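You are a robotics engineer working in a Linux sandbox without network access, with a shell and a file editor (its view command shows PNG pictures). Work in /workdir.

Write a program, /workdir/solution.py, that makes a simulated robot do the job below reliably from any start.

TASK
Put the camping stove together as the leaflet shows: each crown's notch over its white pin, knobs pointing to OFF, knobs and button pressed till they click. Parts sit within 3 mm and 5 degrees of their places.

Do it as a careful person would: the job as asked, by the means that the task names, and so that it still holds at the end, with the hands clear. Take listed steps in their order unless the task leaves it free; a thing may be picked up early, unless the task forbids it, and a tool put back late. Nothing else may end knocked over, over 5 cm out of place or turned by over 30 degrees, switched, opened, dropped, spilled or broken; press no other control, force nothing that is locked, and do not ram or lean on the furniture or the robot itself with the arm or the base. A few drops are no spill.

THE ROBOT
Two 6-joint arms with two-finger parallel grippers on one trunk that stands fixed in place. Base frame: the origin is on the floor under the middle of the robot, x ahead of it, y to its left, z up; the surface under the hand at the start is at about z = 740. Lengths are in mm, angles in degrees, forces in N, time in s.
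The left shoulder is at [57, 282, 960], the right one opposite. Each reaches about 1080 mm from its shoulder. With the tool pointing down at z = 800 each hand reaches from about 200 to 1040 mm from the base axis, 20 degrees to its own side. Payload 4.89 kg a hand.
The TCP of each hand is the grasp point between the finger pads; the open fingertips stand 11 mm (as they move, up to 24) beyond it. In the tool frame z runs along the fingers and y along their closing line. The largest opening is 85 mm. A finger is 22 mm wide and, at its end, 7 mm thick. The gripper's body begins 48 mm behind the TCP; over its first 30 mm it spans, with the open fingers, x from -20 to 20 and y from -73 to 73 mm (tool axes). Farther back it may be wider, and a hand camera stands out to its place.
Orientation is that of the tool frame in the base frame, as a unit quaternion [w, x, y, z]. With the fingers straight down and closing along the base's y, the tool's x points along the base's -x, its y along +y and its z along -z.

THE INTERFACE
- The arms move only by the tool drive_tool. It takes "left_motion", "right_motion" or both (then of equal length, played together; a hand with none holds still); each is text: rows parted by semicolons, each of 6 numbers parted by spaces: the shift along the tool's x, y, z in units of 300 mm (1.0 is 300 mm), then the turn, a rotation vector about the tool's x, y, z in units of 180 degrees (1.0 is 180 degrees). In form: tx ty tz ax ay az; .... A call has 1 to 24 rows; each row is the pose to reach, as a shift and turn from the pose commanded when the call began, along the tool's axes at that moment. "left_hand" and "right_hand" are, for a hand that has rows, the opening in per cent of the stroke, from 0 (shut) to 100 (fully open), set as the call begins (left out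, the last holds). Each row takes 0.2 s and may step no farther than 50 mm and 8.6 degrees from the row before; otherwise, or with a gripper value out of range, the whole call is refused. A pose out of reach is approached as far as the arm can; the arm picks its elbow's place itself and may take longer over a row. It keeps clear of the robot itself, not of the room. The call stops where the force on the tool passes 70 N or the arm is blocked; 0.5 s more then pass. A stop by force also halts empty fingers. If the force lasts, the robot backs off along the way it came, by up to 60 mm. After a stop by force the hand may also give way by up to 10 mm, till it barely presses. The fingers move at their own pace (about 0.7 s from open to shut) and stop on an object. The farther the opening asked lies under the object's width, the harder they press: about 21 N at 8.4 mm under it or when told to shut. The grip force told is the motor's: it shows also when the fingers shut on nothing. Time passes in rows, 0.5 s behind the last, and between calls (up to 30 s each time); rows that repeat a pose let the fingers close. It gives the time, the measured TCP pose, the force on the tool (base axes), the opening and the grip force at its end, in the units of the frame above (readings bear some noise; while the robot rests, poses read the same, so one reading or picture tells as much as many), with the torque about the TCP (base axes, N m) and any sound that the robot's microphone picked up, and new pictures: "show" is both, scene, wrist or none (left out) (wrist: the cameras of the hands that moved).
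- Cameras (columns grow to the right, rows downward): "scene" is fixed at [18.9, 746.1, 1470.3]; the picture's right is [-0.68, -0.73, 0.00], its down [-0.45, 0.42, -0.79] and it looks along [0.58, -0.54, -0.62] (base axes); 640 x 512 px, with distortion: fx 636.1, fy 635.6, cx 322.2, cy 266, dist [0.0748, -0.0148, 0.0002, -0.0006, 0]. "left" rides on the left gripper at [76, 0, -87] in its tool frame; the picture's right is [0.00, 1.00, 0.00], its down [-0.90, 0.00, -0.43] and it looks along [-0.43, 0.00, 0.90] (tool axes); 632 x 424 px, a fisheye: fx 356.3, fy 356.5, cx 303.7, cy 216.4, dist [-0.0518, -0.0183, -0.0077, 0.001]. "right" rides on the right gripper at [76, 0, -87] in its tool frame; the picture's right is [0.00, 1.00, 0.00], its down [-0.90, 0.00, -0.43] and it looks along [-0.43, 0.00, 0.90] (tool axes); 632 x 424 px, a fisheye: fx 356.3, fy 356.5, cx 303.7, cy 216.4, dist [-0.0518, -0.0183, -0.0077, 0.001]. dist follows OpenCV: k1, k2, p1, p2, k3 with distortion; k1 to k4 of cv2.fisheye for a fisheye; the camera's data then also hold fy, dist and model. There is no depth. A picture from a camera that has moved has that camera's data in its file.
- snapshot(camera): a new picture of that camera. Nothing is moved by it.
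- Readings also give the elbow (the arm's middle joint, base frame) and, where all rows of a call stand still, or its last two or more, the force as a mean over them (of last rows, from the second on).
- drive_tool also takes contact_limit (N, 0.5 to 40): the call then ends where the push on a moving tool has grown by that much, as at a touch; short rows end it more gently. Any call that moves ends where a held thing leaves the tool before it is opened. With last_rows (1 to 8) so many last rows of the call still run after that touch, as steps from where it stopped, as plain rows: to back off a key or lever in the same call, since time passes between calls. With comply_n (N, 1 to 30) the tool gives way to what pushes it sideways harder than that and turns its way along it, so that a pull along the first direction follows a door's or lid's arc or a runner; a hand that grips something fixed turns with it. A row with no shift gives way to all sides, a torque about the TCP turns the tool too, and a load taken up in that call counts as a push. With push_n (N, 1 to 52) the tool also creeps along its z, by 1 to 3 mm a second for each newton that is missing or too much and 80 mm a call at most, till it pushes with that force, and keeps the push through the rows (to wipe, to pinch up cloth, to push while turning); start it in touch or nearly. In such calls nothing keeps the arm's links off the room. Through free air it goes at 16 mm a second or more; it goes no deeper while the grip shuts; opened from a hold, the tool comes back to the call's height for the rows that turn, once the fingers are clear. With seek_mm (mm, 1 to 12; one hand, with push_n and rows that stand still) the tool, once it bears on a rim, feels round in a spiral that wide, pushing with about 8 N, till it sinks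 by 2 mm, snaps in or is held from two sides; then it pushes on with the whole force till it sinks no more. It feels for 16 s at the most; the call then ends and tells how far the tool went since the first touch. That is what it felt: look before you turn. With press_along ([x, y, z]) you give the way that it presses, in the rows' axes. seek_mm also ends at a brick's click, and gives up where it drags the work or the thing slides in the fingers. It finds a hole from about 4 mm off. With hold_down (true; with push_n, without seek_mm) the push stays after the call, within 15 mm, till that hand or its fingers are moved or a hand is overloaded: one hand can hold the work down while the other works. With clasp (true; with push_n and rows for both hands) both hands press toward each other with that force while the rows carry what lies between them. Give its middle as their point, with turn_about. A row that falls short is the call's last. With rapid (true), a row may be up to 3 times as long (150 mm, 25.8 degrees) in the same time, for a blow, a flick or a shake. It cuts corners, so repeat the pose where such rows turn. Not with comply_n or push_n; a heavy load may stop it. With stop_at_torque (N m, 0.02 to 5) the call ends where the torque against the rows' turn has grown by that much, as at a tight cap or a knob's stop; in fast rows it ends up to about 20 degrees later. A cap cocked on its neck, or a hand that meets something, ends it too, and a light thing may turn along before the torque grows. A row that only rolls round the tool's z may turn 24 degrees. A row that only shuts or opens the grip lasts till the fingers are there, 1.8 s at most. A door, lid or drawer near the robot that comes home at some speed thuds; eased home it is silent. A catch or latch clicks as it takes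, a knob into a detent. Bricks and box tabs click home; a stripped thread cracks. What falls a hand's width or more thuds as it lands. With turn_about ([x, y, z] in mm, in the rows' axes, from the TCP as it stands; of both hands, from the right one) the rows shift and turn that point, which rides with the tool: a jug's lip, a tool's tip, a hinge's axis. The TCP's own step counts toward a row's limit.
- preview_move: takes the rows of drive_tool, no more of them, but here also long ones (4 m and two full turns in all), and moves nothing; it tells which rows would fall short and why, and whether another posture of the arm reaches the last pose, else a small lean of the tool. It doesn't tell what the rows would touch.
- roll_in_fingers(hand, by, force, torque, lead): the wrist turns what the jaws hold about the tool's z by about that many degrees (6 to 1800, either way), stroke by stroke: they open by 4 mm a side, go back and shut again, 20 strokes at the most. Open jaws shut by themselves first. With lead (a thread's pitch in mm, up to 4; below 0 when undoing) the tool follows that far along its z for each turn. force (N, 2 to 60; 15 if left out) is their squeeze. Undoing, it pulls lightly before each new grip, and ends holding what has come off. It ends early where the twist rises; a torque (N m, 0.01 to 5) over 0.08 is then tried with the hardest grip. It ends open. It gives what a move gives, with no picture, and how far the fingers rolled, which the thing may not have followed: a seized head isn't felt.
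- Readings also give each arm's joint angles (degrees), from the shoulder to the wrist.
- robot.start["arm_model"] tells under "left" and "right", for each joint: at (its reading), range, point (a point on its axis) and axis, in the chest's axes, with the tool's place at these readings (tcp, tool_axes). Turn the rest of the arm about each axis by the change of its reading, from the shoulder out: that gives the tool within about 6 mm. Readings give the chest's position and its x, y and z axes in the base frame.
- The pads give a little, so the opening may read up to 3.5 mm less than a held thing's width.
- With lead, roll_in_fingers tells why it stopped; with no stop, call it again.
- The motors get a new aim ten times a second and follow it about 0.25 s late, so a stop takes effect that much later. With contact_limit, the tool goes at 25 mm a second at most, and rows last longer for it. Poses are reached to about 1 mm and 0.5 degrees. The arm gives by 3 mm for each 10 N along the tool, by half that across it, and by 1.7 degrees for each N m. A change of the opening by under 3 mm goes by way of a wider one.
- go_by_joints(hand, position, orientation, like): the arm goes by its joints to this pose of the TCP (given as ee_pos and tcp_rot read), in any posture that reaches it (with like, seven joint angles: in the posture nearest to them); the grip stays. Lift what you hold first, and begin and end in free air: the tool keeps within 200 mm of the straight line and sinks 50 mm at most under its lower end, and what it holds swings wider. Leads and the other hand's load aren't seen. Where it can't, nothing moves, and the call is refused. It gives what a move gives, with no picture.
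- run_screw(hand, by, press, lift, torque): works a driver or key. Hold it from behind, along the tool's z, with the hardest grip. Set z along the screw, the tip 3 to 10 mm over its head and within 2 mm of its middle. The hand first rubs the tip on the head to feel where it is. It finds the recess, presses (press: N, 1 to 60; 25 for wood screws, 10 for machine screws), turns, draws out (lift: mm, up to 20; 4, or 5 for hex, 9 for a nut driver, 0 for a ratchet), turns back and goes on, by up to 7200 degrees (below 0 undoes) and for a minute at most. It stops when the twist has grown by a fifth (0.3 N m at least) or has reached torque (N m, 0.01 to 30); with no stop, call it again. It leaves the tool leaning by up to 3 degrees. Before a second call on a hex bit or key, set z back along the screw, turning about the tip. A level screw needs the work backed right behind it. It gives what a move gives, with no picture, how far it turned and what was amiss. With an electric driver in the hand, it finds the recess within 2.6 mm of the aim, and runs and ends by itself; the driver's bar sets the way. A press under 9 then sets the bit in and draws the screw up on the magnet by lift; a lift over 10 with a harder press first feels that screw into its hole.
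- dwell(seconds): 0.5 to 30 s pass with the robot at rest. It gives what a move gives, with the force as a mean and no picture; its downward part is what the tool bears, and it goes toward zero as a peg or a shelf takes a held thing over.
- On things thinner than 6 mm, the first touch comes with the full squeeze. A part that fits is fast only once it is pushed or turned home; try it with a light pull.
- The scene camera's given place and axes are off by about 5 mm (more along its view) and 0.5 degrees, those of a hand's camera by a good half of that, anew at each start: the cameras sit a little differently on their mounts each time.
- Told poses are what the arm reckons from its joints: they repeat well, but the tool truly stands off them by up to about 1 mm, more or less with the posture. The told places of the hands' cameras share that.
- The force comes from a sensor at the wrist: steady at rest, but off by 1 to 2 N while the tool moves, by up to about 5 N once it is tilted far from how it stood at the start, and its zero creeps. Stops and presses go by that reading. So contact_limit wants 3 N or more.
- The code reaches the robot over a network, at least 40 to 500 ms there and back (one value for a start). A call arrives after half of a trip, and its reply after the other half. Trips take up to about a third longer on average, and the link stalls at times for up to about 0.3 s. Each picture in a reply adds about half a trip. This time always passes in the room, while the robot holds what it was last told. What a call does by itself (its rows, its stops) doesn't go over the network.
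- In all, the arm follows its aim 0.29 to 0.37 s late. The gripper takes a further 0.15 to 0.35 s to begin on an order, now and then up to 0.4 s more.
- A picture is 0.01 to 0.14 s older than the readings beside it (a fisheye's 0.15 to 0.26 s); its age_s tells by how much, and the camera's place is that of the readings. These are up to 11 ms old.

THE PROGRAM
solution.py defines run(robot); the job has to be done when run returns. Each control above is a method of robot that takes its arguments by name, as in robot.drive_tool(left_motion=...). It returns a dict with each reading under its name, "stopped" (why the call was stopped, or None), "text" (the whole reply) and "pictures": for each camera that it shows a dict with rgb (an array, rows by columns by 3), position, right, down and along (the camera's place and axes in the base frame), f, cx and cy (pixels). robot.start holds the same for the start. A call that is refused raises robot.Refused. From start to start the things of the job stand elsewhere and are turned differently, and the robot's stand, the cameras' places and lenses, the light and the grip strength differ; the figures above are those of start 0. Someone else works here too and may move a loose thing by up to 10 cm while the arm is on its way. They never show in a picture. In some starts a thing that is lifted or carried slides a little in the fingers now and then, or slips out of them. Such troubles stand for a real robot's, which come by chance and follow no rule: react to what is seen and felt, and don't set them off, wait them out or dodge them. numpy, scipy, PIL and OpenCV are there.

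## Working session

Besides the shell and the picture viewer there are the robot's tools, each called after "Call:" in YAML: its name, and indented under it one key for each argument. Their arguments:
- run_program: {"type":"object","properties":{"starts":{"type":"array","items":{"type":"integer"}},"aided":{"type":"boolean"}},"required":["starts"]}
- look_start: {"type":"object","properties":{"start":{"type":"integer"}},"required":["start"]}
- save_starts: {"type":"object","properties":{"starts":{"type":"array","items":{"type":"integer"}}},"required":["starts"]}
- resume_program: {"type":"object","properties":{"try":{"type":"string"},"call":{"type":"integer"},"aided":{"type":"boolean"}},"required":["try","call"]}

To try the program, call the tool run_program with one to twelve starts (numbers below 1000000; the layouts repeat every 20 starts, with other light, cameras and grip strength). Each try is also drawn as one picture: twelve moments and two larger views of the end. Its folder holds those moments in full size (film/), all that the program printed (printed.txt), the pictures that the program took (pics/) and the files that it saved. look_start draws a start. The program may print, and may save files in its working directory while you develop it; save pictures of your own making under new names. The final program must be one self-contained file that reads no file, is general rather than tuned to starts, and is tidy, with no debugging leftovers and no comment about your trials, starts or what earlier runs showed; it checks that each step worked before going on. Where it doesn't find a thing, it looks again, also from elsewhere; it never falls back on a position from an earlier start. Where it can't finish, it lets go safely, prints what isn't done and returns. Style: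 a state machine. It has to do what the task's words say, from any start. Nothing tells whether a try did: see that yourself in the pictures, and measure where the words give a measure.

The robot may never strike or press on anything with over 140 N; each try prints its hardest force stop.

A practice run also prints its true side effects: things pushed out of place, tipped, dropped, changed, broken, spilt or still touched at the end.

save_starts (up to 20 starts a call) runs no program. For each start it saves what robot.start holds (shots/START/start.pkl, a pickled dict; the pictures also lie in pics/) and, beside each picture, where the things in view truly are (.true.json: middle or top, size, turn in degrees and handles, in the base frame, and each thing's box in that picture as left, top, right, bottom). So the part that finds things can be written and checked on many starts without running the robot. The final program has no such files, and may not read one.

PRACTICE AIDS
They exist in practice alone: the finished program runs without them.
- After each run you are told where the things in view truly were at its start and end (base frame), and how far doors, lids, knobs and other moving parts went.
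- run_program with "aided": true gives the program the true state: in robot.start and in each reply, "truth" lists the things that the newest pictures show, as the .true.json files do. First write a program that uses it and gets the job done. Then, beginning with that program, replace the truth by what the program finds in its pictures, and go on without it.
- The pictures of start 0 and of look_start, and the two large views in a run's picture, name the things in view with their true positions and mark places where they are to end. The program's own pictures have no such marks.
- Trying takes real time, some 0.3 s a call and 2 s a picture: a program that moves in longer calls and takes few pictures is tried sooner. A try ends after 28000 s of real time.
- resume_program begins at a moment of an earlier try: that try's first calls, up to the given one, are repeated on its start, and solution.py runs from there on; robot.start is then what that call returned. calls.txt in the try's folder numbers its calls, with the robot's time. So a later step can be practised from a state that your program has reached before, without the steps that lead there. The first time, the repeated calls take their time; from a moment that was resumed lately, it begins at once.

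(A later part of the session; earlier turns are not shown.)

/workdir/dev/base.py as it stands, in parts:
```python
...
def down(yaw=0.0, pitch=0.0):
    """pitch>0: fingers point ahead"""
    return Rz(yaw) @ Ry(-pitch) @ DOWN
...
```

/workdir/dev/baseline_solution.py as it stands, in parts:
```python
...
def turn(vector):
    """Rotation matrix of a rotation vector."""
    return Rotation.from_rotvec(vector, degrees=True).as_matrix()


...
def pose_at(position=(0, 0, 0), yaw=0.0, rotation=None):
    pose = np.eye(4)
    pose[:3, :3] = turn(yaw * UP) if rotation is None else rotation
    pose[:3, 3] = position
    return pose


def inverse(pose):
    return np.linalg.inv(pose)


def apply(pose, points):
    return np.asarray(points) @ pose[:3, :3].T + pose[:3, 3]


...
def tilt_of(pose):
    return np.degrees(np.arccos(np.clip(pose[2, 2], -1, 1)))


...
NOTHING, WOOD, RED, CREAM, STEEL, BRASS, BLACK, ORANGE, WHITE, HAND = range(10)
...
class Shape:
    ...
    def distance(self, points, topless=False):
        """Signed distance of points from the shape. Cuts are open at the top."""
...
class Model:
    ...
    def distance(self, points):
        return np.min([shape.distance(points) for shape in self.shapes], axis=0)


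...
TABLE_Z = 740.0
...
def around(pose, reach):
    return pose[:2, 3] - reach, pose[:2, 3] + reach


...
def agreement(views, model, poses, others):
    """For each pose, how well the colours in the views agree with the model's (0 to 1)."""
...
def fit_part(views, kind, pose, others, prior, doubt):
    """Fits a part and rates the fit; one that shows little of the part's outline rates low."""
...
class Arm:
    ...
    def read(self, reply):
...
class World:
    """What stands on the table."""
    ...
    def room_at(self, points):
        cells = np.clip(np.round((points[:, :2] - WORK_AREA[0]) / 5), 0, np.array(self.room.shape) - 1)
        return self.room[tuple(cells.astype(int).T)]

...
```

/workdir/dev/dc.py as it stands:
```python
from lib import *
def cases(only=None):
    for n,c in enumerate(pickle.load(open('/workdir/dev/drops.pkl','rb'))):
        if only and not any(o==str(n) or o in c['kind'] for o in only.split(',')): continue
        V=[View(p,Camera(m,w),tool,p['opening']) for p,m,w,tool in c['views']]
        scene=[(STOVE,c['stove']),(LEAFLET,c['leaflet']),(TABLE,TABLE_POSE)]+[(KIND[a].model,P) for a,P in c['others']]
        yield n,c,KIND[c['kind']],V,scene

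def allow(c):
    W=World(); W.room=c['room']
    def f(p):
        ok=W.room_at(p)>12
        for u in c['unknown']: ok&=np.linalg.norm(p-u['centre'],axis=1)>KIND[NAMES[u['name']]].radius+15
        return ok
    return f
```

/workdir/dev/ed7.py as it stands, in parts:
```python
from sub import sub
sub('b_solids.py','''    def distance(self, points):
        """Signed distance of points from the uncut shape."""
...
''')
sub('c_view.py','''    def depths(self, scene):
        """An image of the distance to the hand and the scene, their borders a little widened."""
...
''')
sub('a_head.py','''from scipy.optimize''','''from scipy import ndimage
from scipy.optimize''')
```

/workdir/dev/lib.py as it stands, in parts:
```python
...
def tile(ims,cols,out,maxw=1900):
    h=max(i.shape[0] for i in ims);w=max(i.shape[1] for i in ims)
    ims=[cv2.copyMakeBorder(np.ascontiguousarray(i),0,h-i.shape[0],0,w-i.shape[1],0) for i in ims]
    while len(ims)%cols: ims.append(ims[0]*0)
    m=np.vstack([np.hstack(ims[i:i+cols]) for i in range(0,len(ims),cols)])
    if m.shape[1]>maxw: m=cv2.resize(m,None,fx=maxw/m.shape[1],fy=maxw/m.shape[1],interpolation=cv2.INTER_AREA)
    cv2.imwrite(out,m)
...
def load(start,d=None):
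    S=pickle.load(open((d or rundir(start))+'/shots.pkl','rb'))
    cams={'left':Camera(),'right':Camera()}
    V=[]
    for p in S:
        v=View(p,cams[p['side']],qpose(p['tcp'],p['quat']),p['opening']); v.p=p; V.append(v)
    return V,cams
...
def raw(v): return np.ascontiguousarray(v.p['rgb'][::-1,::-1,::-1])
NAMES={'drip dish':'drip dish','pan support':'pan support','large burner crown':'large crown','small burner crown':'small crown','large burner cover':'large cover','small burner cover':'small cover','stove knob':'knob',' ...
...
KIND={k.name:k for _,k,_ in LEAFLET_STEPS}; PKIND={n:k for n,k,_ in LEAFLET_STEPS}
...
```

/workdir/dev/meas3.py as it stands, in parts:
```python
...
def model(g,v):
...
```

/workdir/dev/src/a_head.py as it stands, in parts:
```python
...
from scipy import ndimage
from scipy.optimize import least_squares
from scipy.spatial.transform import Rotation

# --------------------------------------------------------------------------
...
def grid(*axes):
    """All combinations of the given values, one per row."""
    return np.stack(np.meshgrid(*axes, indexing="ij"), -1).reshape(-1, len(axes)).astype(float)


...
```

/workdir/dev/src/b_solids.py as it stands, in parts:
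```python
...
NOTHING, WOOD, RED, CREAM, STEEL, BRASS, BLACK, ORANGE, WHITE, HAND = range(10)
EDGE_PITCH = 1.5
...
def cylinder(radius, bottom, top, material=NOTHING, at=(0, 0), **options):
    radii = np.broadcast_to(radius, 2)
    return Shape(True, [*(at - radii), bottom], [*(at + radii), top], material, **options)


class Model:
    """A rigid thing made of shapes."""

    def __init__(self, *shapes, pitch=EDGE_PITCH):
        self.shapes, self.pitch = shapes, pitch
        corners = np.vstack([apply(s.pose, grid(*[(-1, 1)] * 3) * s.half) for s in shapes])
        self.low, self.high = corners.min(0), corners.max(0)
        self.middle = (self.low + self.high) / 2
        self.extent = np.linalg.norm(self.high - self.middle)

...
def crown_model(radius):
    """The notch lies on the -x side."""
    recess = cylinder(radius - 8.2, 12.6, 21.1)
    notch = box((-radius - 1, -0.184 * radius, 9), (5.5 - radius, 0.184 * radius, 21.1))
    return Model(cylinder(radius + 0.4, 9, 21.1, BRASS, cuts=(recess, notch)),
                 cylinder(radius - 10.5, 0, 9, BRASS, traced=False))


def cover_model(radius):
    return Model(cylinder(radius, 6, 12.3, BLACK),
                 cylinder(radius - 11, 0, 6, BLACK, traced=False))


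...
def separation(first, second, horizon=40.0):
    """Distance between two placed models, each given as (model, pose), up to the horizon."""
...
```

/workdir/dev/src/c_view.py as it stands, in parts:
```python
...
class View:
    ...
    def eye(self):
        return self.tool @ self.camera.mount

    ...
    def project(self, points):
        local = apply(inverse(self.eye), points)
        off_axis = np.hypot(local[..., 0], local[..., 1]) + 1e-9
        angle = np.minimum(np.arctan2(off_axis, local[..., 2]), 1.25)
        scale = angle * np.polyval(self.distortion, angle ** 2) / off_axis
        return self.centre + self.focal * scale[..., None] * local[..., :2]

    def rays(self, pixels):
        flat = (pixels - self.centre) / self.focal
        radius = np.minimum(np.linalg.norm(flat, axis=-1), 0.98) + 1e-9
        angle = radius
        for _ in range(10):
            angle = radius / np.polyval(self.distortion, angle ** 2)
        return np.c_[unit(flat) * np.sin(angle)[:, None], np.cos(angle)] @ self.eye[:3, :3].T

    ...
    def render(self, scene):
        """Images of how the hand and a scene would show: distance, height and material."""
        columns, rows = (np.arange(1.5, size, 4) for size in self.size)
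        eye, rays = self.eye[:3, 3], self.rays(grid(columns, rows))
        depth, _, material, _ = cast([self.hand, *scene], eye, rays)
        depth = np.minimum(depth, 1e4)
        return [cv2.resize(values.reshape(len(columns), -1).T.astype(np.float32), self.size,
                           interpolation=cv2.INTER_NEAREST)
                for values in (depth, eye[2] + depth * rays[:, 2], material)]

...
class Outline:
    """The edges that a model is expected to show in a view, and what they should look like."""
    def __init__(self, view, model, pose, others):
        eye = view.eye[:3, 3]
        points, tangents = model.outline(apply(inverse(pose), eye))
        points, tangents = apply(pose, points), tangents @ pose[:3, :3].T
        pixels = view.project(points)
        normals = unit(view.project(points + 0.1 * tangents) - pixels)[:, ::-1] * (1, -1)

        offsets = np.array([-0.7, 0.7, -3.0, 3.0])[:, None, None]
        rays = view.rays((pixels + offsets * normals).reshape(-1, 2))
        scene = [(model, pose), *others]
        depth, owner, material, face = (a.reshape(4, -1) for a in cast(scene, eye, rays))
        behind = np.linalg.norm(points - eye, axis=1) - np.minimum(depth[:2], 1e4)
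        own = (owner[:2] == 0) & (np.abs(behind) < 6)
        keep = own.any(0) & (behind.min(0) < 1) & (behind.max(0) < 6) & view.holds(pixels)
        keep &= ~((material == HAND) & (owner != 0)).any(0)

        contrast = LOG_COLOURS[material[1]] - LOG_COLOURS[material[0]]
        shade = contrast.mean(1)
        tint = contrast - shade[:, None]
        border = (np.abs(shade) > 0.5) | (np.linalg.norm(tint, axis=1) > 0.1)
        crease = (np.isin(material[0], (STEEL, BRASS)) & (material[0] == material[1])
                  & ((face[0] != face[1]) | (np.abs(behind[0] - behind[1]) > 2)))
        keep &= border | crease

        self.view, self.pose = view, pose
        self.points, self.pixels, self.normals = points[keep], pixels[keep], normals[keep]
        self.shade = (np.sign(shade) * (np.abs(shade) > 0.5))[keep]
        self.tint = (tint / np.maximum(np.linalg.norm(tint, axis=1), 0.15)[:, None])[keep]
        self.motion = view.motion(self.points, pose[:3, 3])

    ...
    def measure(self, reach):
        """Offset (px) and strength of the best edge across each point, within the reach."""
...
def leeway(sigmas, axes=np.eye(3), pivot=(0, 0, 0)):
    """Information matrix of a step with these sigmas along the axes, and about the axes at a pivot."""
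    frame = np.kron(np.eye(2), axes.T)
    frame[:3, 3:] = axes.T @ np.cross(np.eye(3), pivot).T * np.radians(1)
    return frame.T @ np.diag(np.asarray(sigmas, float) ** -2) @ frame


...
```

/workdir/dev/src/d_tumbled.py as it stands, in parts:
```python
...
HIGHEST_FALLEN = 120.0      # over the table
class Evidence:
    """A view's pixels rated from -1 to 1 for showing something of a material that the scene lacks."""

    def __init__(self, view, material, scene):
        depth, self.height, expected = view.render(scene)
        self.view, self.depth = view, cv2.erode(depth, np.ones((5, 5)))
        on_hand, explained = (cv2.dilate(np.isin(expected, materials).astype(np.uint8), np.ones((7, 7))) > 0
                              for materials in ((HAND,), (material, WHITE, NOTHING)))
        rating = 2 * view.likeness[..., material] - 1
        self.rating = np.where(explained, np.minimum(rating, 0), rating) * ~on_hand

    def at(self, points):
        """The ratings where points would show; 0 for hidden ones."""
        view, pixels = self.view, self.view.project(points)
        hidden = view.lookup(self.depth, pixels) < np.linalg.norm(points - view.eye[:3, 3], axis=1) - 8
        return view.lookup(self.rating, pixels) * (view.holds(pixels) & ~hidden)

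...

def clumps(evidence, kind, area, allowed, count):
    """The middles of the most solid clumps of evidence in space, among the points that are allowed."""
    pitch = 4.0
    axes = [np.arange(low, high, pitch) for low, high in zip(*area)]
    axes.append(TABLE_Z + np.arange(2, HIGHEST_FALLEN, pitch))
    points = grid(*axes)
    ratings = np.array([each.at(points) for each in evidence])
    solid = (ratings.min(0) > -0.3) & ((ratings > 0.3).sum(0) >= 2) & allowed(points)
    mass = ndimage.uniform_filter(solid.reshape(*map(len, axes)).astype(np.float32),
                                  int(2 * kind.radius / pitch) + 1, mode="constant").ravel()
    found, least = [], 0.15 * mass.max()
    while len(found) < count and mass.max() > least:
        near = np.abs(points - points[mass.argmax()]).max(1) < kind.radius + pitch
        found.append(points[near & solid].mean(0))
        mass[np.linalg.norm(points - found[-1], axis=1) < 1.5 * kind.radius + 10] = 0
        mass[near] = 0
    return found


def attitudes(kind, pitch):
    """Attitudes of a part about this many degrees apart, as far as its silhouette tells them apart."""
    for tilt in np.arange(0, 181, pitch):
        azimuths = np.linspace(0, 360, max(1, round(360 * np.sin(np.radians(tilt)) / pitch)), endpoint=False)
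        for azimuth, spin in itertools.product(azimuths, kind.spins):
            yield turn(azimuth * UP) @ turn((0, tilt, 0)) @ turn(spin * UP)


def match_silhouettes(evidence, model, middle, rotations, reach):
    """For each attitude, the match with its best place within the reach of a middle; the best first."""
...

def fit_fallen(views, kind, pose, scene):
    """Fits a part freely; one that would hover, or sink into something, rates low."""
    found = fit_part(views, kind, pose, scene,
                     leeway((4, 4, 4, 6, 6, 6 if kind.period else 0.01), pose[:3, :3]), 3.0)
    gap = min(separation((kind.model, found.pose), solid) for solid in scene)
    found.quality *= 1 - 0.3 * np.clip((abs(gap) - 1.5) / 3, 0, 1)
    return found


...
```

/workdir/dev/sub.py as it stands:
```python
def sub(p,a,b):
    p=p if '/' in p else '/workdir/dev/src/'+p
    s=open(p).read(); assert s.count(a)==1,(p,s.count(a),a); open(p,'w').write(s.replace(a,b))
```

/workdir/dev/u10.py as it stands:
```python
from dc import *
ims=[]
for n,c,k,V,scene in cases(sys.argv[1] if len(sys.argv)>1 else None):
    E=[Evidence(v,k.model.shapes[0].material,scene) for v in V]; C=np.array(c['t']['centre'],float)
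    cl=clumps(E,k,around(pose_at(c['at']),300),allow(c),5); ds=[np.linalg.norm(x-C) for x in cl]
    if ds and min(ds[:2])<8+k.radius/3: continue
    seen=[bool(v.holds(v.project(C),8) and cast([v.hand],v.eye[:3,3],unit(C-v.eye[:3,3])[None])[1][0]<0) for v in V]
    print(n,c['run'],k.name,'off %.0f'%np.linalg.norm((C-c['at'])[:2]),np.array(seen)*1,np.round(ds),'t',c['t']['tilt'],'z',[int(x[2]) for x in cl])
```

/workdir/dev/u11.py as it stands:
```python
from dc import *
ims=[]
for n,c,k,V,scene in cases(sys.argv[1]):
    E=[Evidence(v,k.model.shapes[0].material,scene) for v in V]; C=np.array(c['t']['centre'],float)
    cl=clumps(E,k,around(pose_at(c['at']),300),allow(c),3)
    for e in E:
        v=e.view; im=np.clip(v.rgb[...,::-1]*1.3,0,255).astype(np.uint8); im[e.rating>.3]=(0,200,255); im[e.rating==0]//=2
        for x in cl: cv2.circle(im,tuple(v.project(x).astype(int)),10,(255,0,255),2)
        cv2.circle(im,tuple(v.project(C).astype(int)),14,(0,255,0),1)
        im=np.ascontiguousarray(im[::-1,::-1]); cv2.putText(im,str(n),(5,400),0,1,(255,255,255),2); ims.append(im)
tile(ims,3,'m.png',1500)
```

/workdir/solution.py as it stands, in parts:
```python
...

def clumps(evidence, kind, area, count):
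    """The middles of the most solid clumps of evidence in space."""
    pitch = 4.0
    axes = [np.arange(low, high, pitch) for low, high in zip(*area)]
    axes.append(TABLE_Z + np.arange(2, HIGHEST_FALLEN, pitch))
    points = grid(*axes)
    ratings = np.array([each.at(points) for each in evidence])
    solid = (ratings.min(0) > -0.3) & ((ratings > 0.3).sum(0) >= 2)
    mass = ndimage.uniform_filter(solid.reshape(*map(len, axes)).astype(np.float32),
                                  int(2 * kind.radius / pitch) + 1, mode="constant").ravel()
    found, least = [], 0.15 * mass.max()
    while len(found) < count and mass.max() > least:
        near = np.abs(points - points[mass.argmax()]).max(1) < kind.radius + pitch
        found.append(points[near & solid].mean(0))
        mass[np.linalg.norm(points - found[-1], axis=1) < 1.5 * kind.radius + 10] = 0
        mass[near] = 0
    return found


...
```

View /workdir/dev/m.png

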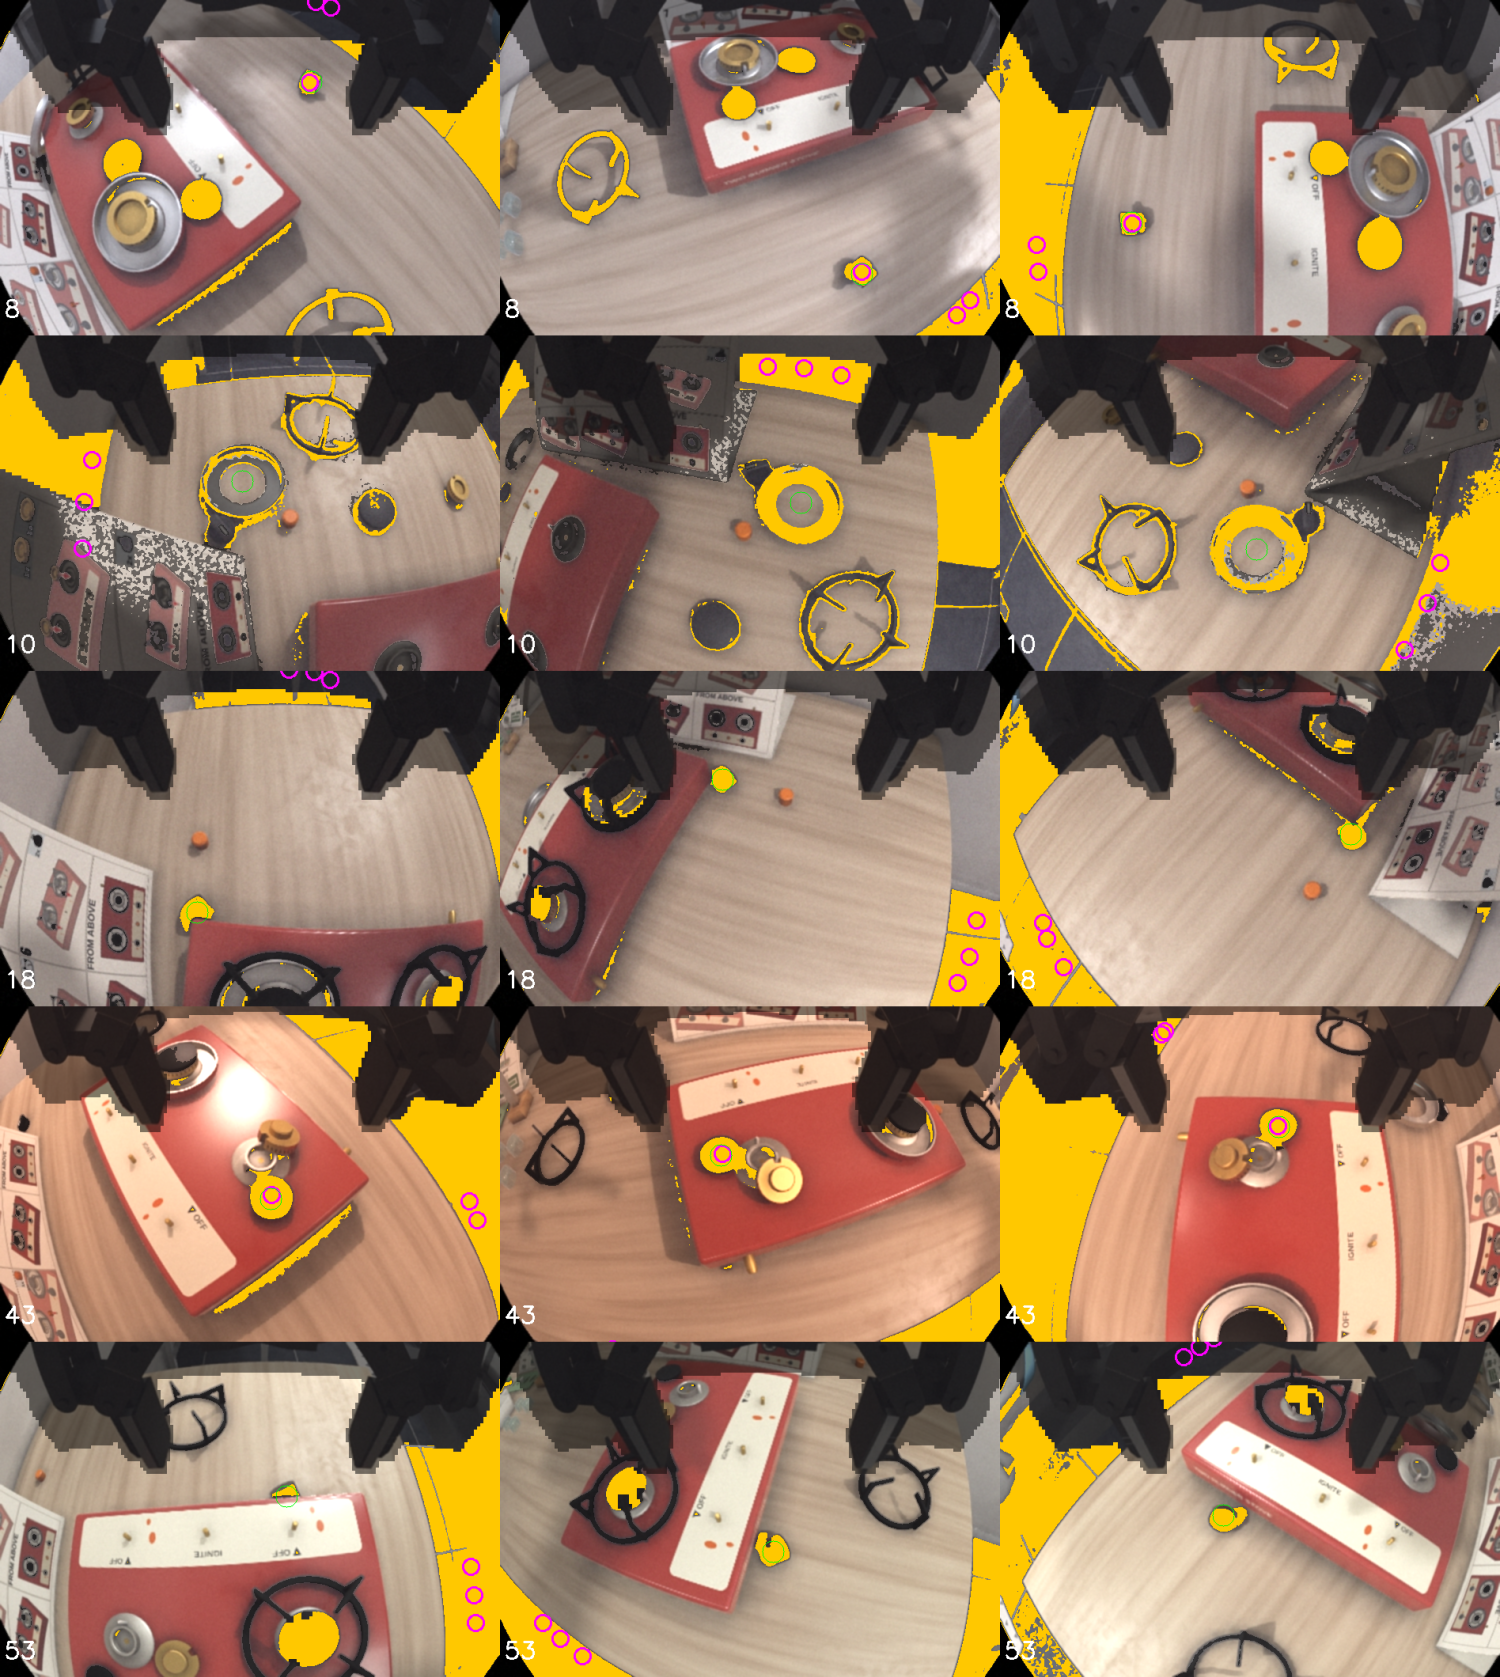

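```bash
cd /workdir/dev; python3 - <<'E'
from sub import sub
sub('c_view.py','''        """Images of how the hand and a scene would show: distance, height and material."""''','''        """Images of how the hand and a scene would show: distance, place and material."""''')
sub('c_view.py','''        return [cv2.resize(values.reshape(len(columns), -1).T.astype(np.float32), self.size,
                           interpolation=cv2.INTER_NEAREST)
                for values in (depth, eye[2] + depth * rays[:, 2], material)]''','''        return [cv2.resize(values.reshape(len(columns), len(rows), -1).swapaxes(0, 1).astype(np.float32),
                           self.size, interpolation=cv2.INTER_NEAREST)
                for values in (depth, eye + depth[:, None] * rays, material)]''')
sub('d_tumbled.py','''    def __init__(self, view, material, scene):
        depth, self.height, expected = view.render(scene)
        self.view, self.depth = view, cv2.erode(depth, np.ones((5, 5)))
''','''    def __init__(self, view, material, scene, room_at):
        depth, places, expected = view.render(scene)
        self.view, self.depth, self.height = view, cv2.erode(depth, np.ones((5, 5))), places[..., 2]
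        expected[room_at(places.reshape(-1, 3)).reshape(depth.shape) < 10] = NOTHING
''')
sub('d_tumbled.py','''def clumps(evidence, kind, area, allowed, count):
    """The middles of the most solid clumps of evidence in space, among the points that are allowed."""''','''def clumps(evidence, kind, area, count):
    """The middles of the most solid clumps of evidence in space."""''')
sub('d_tumbled.py',"((ratings > 0.3).sum(0) >= 2) & allowed(points)\n","((ratings > 0.3).sum(0) >= 2)\n")
s=open('dc.py').read(); s=s[:s.index('def allow')]+'''def evid(c,k,V,scene):
    W=World(); W.room=c['room']
    E=[Evidence(v,k.model.shapes[0].material,scene,W.room_at) for v in V]
    for e in E:
        for u in c['unknown']:
            v=e.view; m=KIND[NAMES[u['name']]]; C=np.array(u['centre'],float); r=(m.radius+5)*v.focal[0]/np.linalg.norm(C-v.eye[:3,3])
            mask=cv2.circle(np.zeros(e.rating.shape,np.uint8),tuple(v.project(C).astype(int)),int(r),1,-1)>0; e.rating[mask]=np.minimum(e.rating[mask],0)
    return E
'''
open('dc.py','w').write(s)
for f in ('./u10.py','./u11.py'):
    sub(f,"[Evidence(v,k.model.shapes[0].material,scene) for v in V]","evid(c,k,V,scene)"); sub(f,"allow(c),","")
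E
export OMP_NUM_THREADS=1; time python3 u10.py
```

```text
17 14 pan support off 62 [1 1 1] [42. 73. 51. 44. 68.] t 0 z [799, 784, 812, 814, 788]
19 14 igniter button off 350 [0 0 0] [] t 0 z []
25 15 pan support off 23 [1 1 1] [ 79.  33. 118. 116.  63.] t 11 z [791, 826, 770, 771, 812]
47 18 drip dish off 45 [1 1 1] [30. 63. 41. 46. 50.] t 13 z [819, 802, 825, 812, 812]
51 18 pan support off 74 [1 1 1] [38. 68. 93. 65. 37.] t 0 z [758, 762, 759, 760, 755]
real	0m44.285s
user	0m43.740s
sys	0m0.628s
```

```bash
cd /workdir/dev; python3 - <<'E'
s=open('src/d_tumbled.py').read()
a=s.index('def clumps'); b=s.index('def attitudes')
s=s[:a]+'''def tumbled_shape(model, pitch):
    """On a grid about a model's middle, how often each point is inside it as it turns every way."""
    steps = pitch * np.arange(-int(model.extent / pitch), int(model.extent / pitch) + 1)
    offsets = grid(steps, steps, steps)
    shells = np.round(np.linalg.norm(offsets, axis=1) / pitch).astype(int)
    inside = model.distance(model.middle + offsets) < pitch / 2
    return (np.bincount(shells, inside) / np.bincount(shells))[shells].reshape(3 * steps.shape)


def clumps(evidence, model, area, count):
    """The places in space where the evidence clumps most as it would about the model's middle."""
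    pitch = 4.0
    axes = [np.arange(low, high, pitch) for low, high in zip(*area)]
    axes.append(TABLE_Z + np.arange(2, HIGHEST_FALLEN, pitch))
    points = grid(*axes)
    ratings = np.array([each.at(points) for each in evidence])
    solid = (ratings.min(0) > -0.3) & ((ratings > 0.3).sum(0) >= 2)
    mass = fftconvolve(solid.reshape(*map(len, axes)), tumbled_shape(model, pitch), "same").ravel()
    found, least = [], max(0.25 * mass.max(), 1)
    while len(found) < count and mass.max() > least:
        found.append(points[mass.argmax()])
        mass[np.linalg.norm(points - found[-1], axis=1) < model.extent] = 0
    return found


'''+s[b:]
open('src/d_tumbled.py','w').write(s)
from sub import sub
sub('a_head.py','from scipy.optimize import least_squares\n','from scipy.optimize import least_squares\nfrom scipy.signal import fftconvolve\n')
for f in ('./u10.py','./u11.py'): sub(f,"clumps(E,k,","clumps(E,k.model,")
sub('./u10.py',"if ds and min(ds[:2])<8+k.radius/3: continue","print(n,k.name[-5:],np.round(ds[:3]).astype(int),end=' | '); continue")
E
export OMP_NUM_THREADS=1; time python3 u10.py
```

```text
0  dish [ 3 77 81] | 1  dish [ 18  79 307] | 2 crown [12] | 3 crown [6] | 4 cover [7] | 5 cover [5] | 6 pport [ 5 96 95] | 7 pport [10 91 93] | 8 knob [ 5 32] | 9 utton [ 4 15 18] | 10  dish [ 3 78 78] | 11  dish [21 76 79] | 12 crown [12 55] | 13 crown [10] | 14 cover [16 58 29] | 15 cover [  8 154 174] | 16 pport [23 90 85] | 17 pport [ 33 102  86] | 18 knob [ 2 30] | 19 utton [] | 20  dish [11 83 84] | 21 crown [7] | 22 crown [11] | 23 cover [  6 266 245] | 24 cover [  7 127 104] | 25 pport [ 33 129 108] | 26 knob [  5 345] | 27 utton [ 6 20 15] | 28  dish [ 7 76 76] | 29  dish [15 79 80] | 30 crown [7] | 31 crown [10] | 32 cover [ 7 46] | 33 cover [5] | 34 pport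 [27 91 87] | 35 pport [19 94 90] | 36 knob [ 4 27] | 37 utton [ 1 18] | 38  dish [10 74 75] | 39  dish [12 83] | 40 crown [10] | 41 crown [8] | 42 cover [12] | 43 cover [7] | 44 pport [ 3 95 94] | 45 knob [5] | 46  dish [ 8 88 83] | 47  dish [13 71 83] | 48 crown [2] | 49 cover [11] | 50 cover [  5 128] | 51 pport [  8 103 100] | 52 pport [ 4 94 94] | 53 knob [4] | 54 utton [ 4 15 18] | 
real	0m41.590s
user	0m40.638s
sys	0m1.005s
```

```bash
cd /workdir/dev; cat > u12.py <<'E'
from dc import *
ims=[]
for n,c,k,V,scene in cases(sys.argv[1]):
    C=np.array(c['t']['centre'],float)
    for v in V:
        u=v.project(C); r=int((k.radius+14)*v.focal[0]/np.linalg.norm(C-v.eye[:3,3]))
        im=cv2.getRectSubPix(np.ascontiguousarray(v.raw[...,::-1]),(2*r,2*r),tuple(map(float,u)))
        im=(255*(cv2.resize(im,(230,230),interpolation=cv2.INTER_CUBIC)/255)**.7).astype(np.uint8); im=np.ascontiguousarray(im[::-1,::-1])
        cv2.putText(im,'%d t%d'%(n,c['t']['tilt']),(3,14),0,.5,(0,255,255),1); ims.append(im)
tile(ims,6,'m.png')
E
OMP_NUM_THREADS=1 python3 u12.py 3,41,48,30,4,5,15,32,8,18,26,53
```

```text
(no output)
```

View /workdir/dev/m.png

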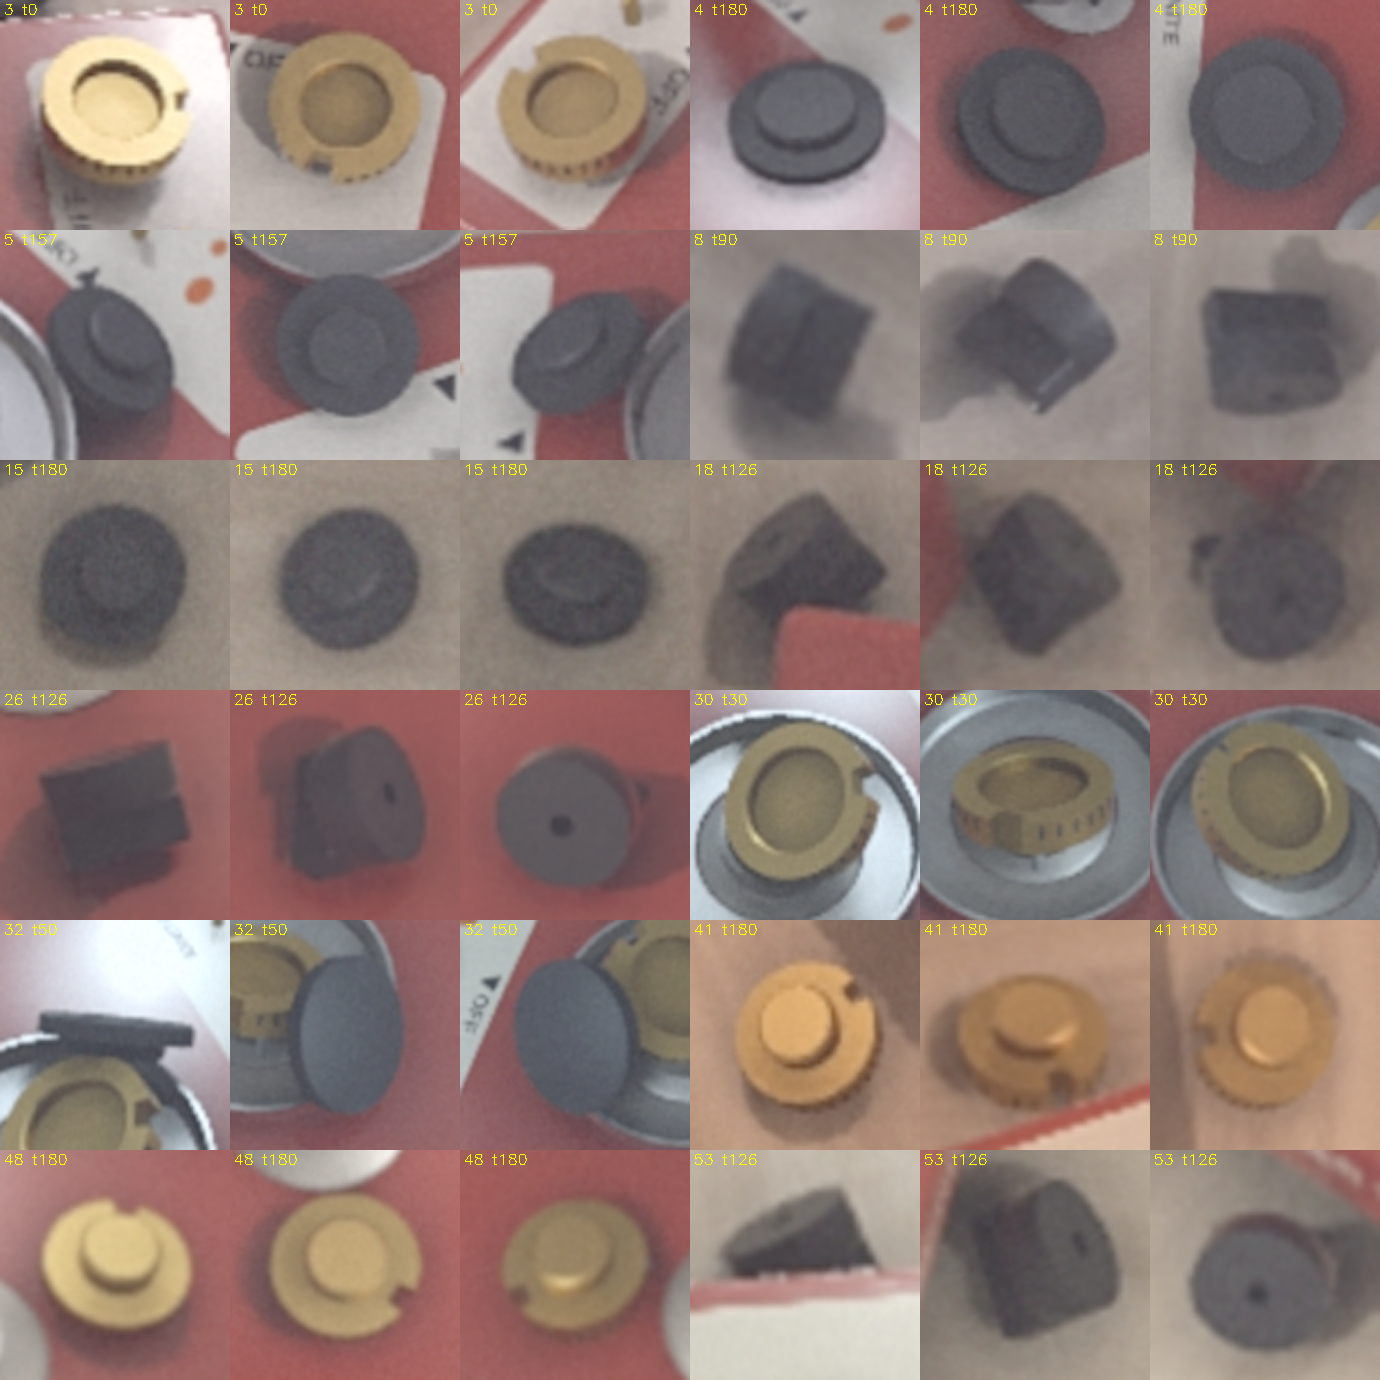

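```bash
cd /workdir/dev; python3 - <<'E'
from sub import sub
sub('b_solids.py','cylinder(radius - 10.5, 0, 9, BRASS, traced=False))','cylinder(radius - 10.5, 0, 9, BRASS))')
sub('b_solids.py','''    return Model(cylinder(radius, 6, 12.3, BLACK),
                 cylinder(radius - 11, 0, 6, BLACK, traced=False))''','''    return Model(cylinder(radius, 6, 12.3, BLACK), cylinder(radius - 11, 0, 6, BLACK))''')
sub('c_view.py','''        crease = (np.isin(material[0], (STEEL, BRASS)) & (material[0] == material[1])
                  & ((face[0] != face[1]) | (np.abs(behind[0] - behind[1]) > 2)))
        keep &= border | crease
''','''        crease = (material[0] == material[1]) & ((face[0] != face[1]) | (np.abs(behind[0] - behind[1]) > 2))
        keep &= border | (crease & (model.faint_creases | np.isin(material[0], (STEEL, BRASS))))
''')
sub('b_solids.py','''    def __init__(self, *shapes, pitch=EDGE_PITCH):
        self.shapes, self.pitch = shapes, pitch
''','''    def __init__(self, *shapes, pitch=EDGE_PITCH, faint_creases=False):
        self.shapes, self.pitch, self.faint_creases = shapes, pitch, faint_creases
''')
s=open('src/d_tumbled.py').read()
a=s.index('def fit_fallen')
s=s[:a]+'''def turned_over(model, pose):
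    """The pose in which the model's main shape fills the same space upside down."""
    main = pose_at(model.shapes[0].pose[:3, 3])
    return pose @ main @ pose_at(rotation=turn((180, 0, 0))) @ inverse(main)


def fit_fallen(views, kind, pose, scene):
    """Fits a part freely."""
    return fit_part(views, kind, pose, scene,
                    leeway((4, 4, 4, 6, 6, 6 if kind.period else 0.01), pose[:3, :3]), 3.0)


def find_fallen(evidence, kind, scene, middle):
    """Fits of a part about a middle, in the attitudes that best explain what the scene doesn't."""
    model, views, kept, fits = kind.model, [each.view for each in evidence], [], []
    for match in match_silhouettes(evidence, model, middle, attitudes(kind, 15), 8 + 0.4 * kind.radius):
        if len(kept) < 6 and match.score > 0 and all(match.pose[:3, 2] @ pose[:3, 2] < 0.9 for pose in kept):
            kept.append(match.pose)
    for pose in kept:
        for step in (7, 3):
            turns = grid((-1, 0, 1), (-1, 0, 1), (-1, 0, 1) if len(kind.spins) > 1 else (0,)) * step
            pose = match_silhouettes(evidence, model, apply(pose, model.middle),
                                     pose[:3, :3] @ turn(turns), step + 2)[0].pose
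        fits.append(fit_fallen(views, kind, pose, scene))
    for found in sorted(fits, key=lambda found: -found.quality)[:2]:
        fits.append(fit_fallen(views, kind, turned_over(model, found.pose), scene))
    return fits
'''
open('src/d_tumbled.py','w').write(s)
E
cat > u13.py <<'E'
from dc import *
out={}
for n,c,k,V,scene in cases():
    if n%2!=int(sys.argv[1]): continue
    t0=time.time(); E=evid(c,k,V,scene); cl=clumps(E,k.model,around(pose_at(c['at']),300),1)
    if not cl: continue
    F=find_fallen(E,k,scene,cl[0]); M=Model(*k.model.shapes,pitch=k.model.pitch,faint_creases=True); R=[]
    for f in F:
        O=[Outline(v,M,f.pose,[v.hand,*scene]) for v in V]
        R.append(dict(pose=f.pose,support=f.support,count=f.count,q=f.quality,col=agreement(V,k.model,[f.pose],scene)[0],gap=min(separation((k.model,f.pose),s) for s in scene),
            meas=np.hstack([np.vstack([*o.measure(1.5),(o.shade==0)&(np.abs(o.tint).sum(1)<1e-6)]) for o in O if len(o)]+[np.zeros((3,0))])))
    out[n]=(k.name,c['t'],R,time.time()-t0)
pickle.dump(out,open('h%s.pkl'%sys.argv[1],'wb'))
E
export OMP_NUM_THREADS=1; time (python3 u13.py 0 & python3 u13.py 1; wait)
```

```text
real	4m36.131s
user	7m58.626s
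sys	0m2.536s
```

```bash
cd /workdir/dev; cat > u14.py <<'E'
from lib import *
H={}
for i in (0,1): H.update(pickle.load(open('h%d.pkl'%i,'rb')))
for n in sorted(H):
    name,t,R,dt=H[n]; k=KIND[name]
    for r in R:
        r['e']=np.linalg.norm(apply(r['pose'],k.model.middle)-t['centre']); r['t']=tilt_of(r['pose']); r['ok']=abs(r['t']-t['tilt'])<7 and r['e']<(4 if t['tilt'] in(0,180) else 12)
        off,st,cr=r['meas']; cr=cr>0; r['cr']='%d:%.2f'%(cr.sum(),((st>.05)&(abs(off)<1))[cr].mean() if cr.any() else 0)
    R.sort(key=lambda r:-r['q'])
    good=[r for r in R if r['ok']][:1]; bad=[r for r in R if not r['ok']][:2]
    if good and bad and good[0]['q']>1.25*bad[0]['q']: continue
    f=lambda r:'t%.0f e%.0f q%.2f n%d g%.1f c%s'%(r['t'],r['e'],r['q'],r['count'],r['gap'],r['cr'])
    print(n,name[-5:],'T%d'%t['tilt'],'OK',*map(f,good),'|| BAD',' ; '.join(map(f,bad)))
print(len(H),'max time',max(h[3] for h in H.values()))
E
python3 u14.py
```

```text
4 cover T180 OK t179 e1 q0.92 n384 g0.8 c441:0.60 || BAD t0 e6 q0.92 n383 g-5.0 c111:0.64 ; t0 e6 q0.92 n382 g-5.0 c110:0.66
5 cover T157 OK t157 e1 q0.81 n277 g0.7 c328:0.28 || BAD t23 e6 q0.81 n277 g-0.4 c91:0.53 ; t23 e6 q0.80 n277 g-0.4 c91:0.53
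9 utton T0 OK || BAD t29 e1 q0.51 n138 g-3.1 c255:0.22 ; t84 e2 q0.46 n140 g-2.5 c156:0.28
10  dish T0 OK t1 e2 q0.58 n920 g-2.6 c750:0.63 || BAD t176 e5 q0.49 n548 g-8.4 c206:0.59 ; t176 e5 q0.49 n546 g-8.5 c206:0.58
11  dish T59 OK t55 e2 q0.20 n296 g-2.5 c479:0.29 || BAD t123 e2 q0.20 n220 g-1.6 c252:0.14 ; t126 e5 q0.11 n156 g-9.7 c281:0.11
12 crown T0 OK t1 e0 q0.64 n630 g-0.9 c518:0.62 || BAD t179 e9 q0.55 n496 g5.7 c467:0.37 ; t179 e9 q0.51 n465 g5.6 c482:0.33
13 crown T0 OK || BAD t23 e2 q0.31 n272 g-3.3 c391:0.33 ; t156 e10 q0.26 n213 g1.2 c348:0.22
14 cover T0 OK t1 e2 q0.92 n262 g-1.7 c95:0.33 || BAD t179 e4 q0.92 n262 g4.1 c320:0.10 ; t179 e4 q0.92 n262 g4.3 c319:0.09
15 cover T180 OK t178 e1 q0.92 n272 g-1.4 c320:0.15 || BAD t1 e7 q0.93 n315 g-6.7 c75:0.13 ; t1 e7 q0.92 n276 g-6.8 c86:0.22
16 pport T0 OK t0 e1 q0.85 n991 g-0.7 c768:0.32 || BAD t180 e42 q0.76 n629 g-12.2 c422:0.28
22 crown T0 OK || BAD t24 e3 q0.35 n305 g-1.1 c403:0.33 ; t34 e3 q0.31 n300 g-3.1 c437:0.24
23 cover T0 OK t0 e1 q0.80 n336 g-0.3 c114:0.64 || BAD t180 e5 q0.80 n335 g3.1 c446:0.16 ; t180 e5 q0.80 n333 g3.1 c446:0.17
24 cover T0 OK t1 e1 q0.91 n311 g-0.8 c103:0.41 || BAD t179 e4 q0.91 n309 g5.0 c339:0.12 ; t179 e5 q0.91 n309 g5.0 c340:0.13
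27 utton T0 OK || BAD t38 e3 q0.52 n94 g-6.5 c232:0.14 ; t142 e6 q0.51 n84 g-7.2 c39:0.23
29  dish T15 OK t10 e3 q0.47 n923 g0.1 c817:0.64 || BAD t168 e9 q0.40 n512 g-6.1 c182:0.40 ; t171 e9 q0.36 n508 g-3.8 c224:0.37
31 crown T0 OK || BAD t31 e3 q0.32 n313 g-3.1 c442:0.24 ; t34 e3 q0.31 n302 g-4.1 c440:0.25
32 cover T50 OK t50 e1 q0.73 n293 g0.3 c166:0.60 || BAD t130 e5 q0.62 n273 g0.3 c380:0.22 ; t130 e5 q0.62 n254 g0.2 c396:0.21
33 cover T0 OK t1 e1 q0.89 n309 g-0.4 c91:0.75 || BAD t178 e5 q0.90 n309 g5.3 c324:0.21 ; t178 e5 q0.89 n306 g5.3 c319:0.20
37 utton T0 OK t5 e1 q0.79 n122 g-2.1 c277:0.32 || BAD t172 e4 q0.68 n96 g-4.5 c57:0.47 ; t171 e3 q0.65 n109 g-4.4 c58:0.52
41 crown T180 OK t179 e2 q0.74 n549 g1.0 c390:0.67 || BAD t0 e7 q0.64 n487 g-7.6 c403:0.47 ; t0 e7 q0.63 n479 g-7.5 c403:0.45
42 cover T0 OK t1 e2 q0.76 n270 g-1.0 c44:0.70 || BAD t179 e4 q0.75 n270 g4.9 c314:0.10 ; t180 e4 q0.75 n269 g5.0 c313:0.10
43 cover T0 OK t1 e1 q0.75 n264 g0.1 c106:0.81 || BAD t179 e6 q0.75 n262 g3.9 c343:0.25 ; t179 e6 q0.75 n263 g4.1 c341:0.25
45 knob T0 OK || BAD t178 e15 q0.72 n263 g-15.8 c109:0.10 ; t180 e15 q0.72 n264 g-15.7 c109:0.10
47  dish T13 OK t15 e1 q0.40 n845 g-1.5 c1006:0.53 || BAD t167 e1 q0.36 n470 g0.5 c335:0.35 ; t167 e1 q0.36 n471 g0.6 c340:0.36
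48 crown T180 OK || BAD t161 e6 q0.38 n298 g-1.9 c387:0.27 ; t158 e6 q0.36 n281 g-2.9 c384:0.24
49 cover T0 OK t2 e1 q0.90 n352 g0.0 c76:0.75 || BAD t178 e6 q0.90 n355 g5.6 c403:0.14 ; t179 e6 q0.90 n354 g5.8 c402:0.14
50 cover T0 OK t2 e1 q0.85 n293 g-0.9 c98:0.57 || BAD t178 e5 q0.84 n294 g4.8 c332:0.17 ; t178 e5 q0.84 n293 g4.8 c330:0.17
51 pport T0 OK t0 e0 q0.78 n1125 g0.4 c867:0.18 || BAD t180 e41 q0.66 n679 g-13.3 c360:0.18
52 pport T0 OK t0 e1 q0.87 n1316 g-0.3 c962:0.35 || BAD t179 e42 q0.77 n818 g-13.1 c382:0.52
54 utton T0 OK t2 e0 q0.89 n210 g-0.3 c258:0.33 || BAD t178 e2 q0.89 n187 g-2.6 c61:0.67 ; t179 e2 q0.89 n183 g-2.7 c59:0.66
54 max time 42.84618353843689
```

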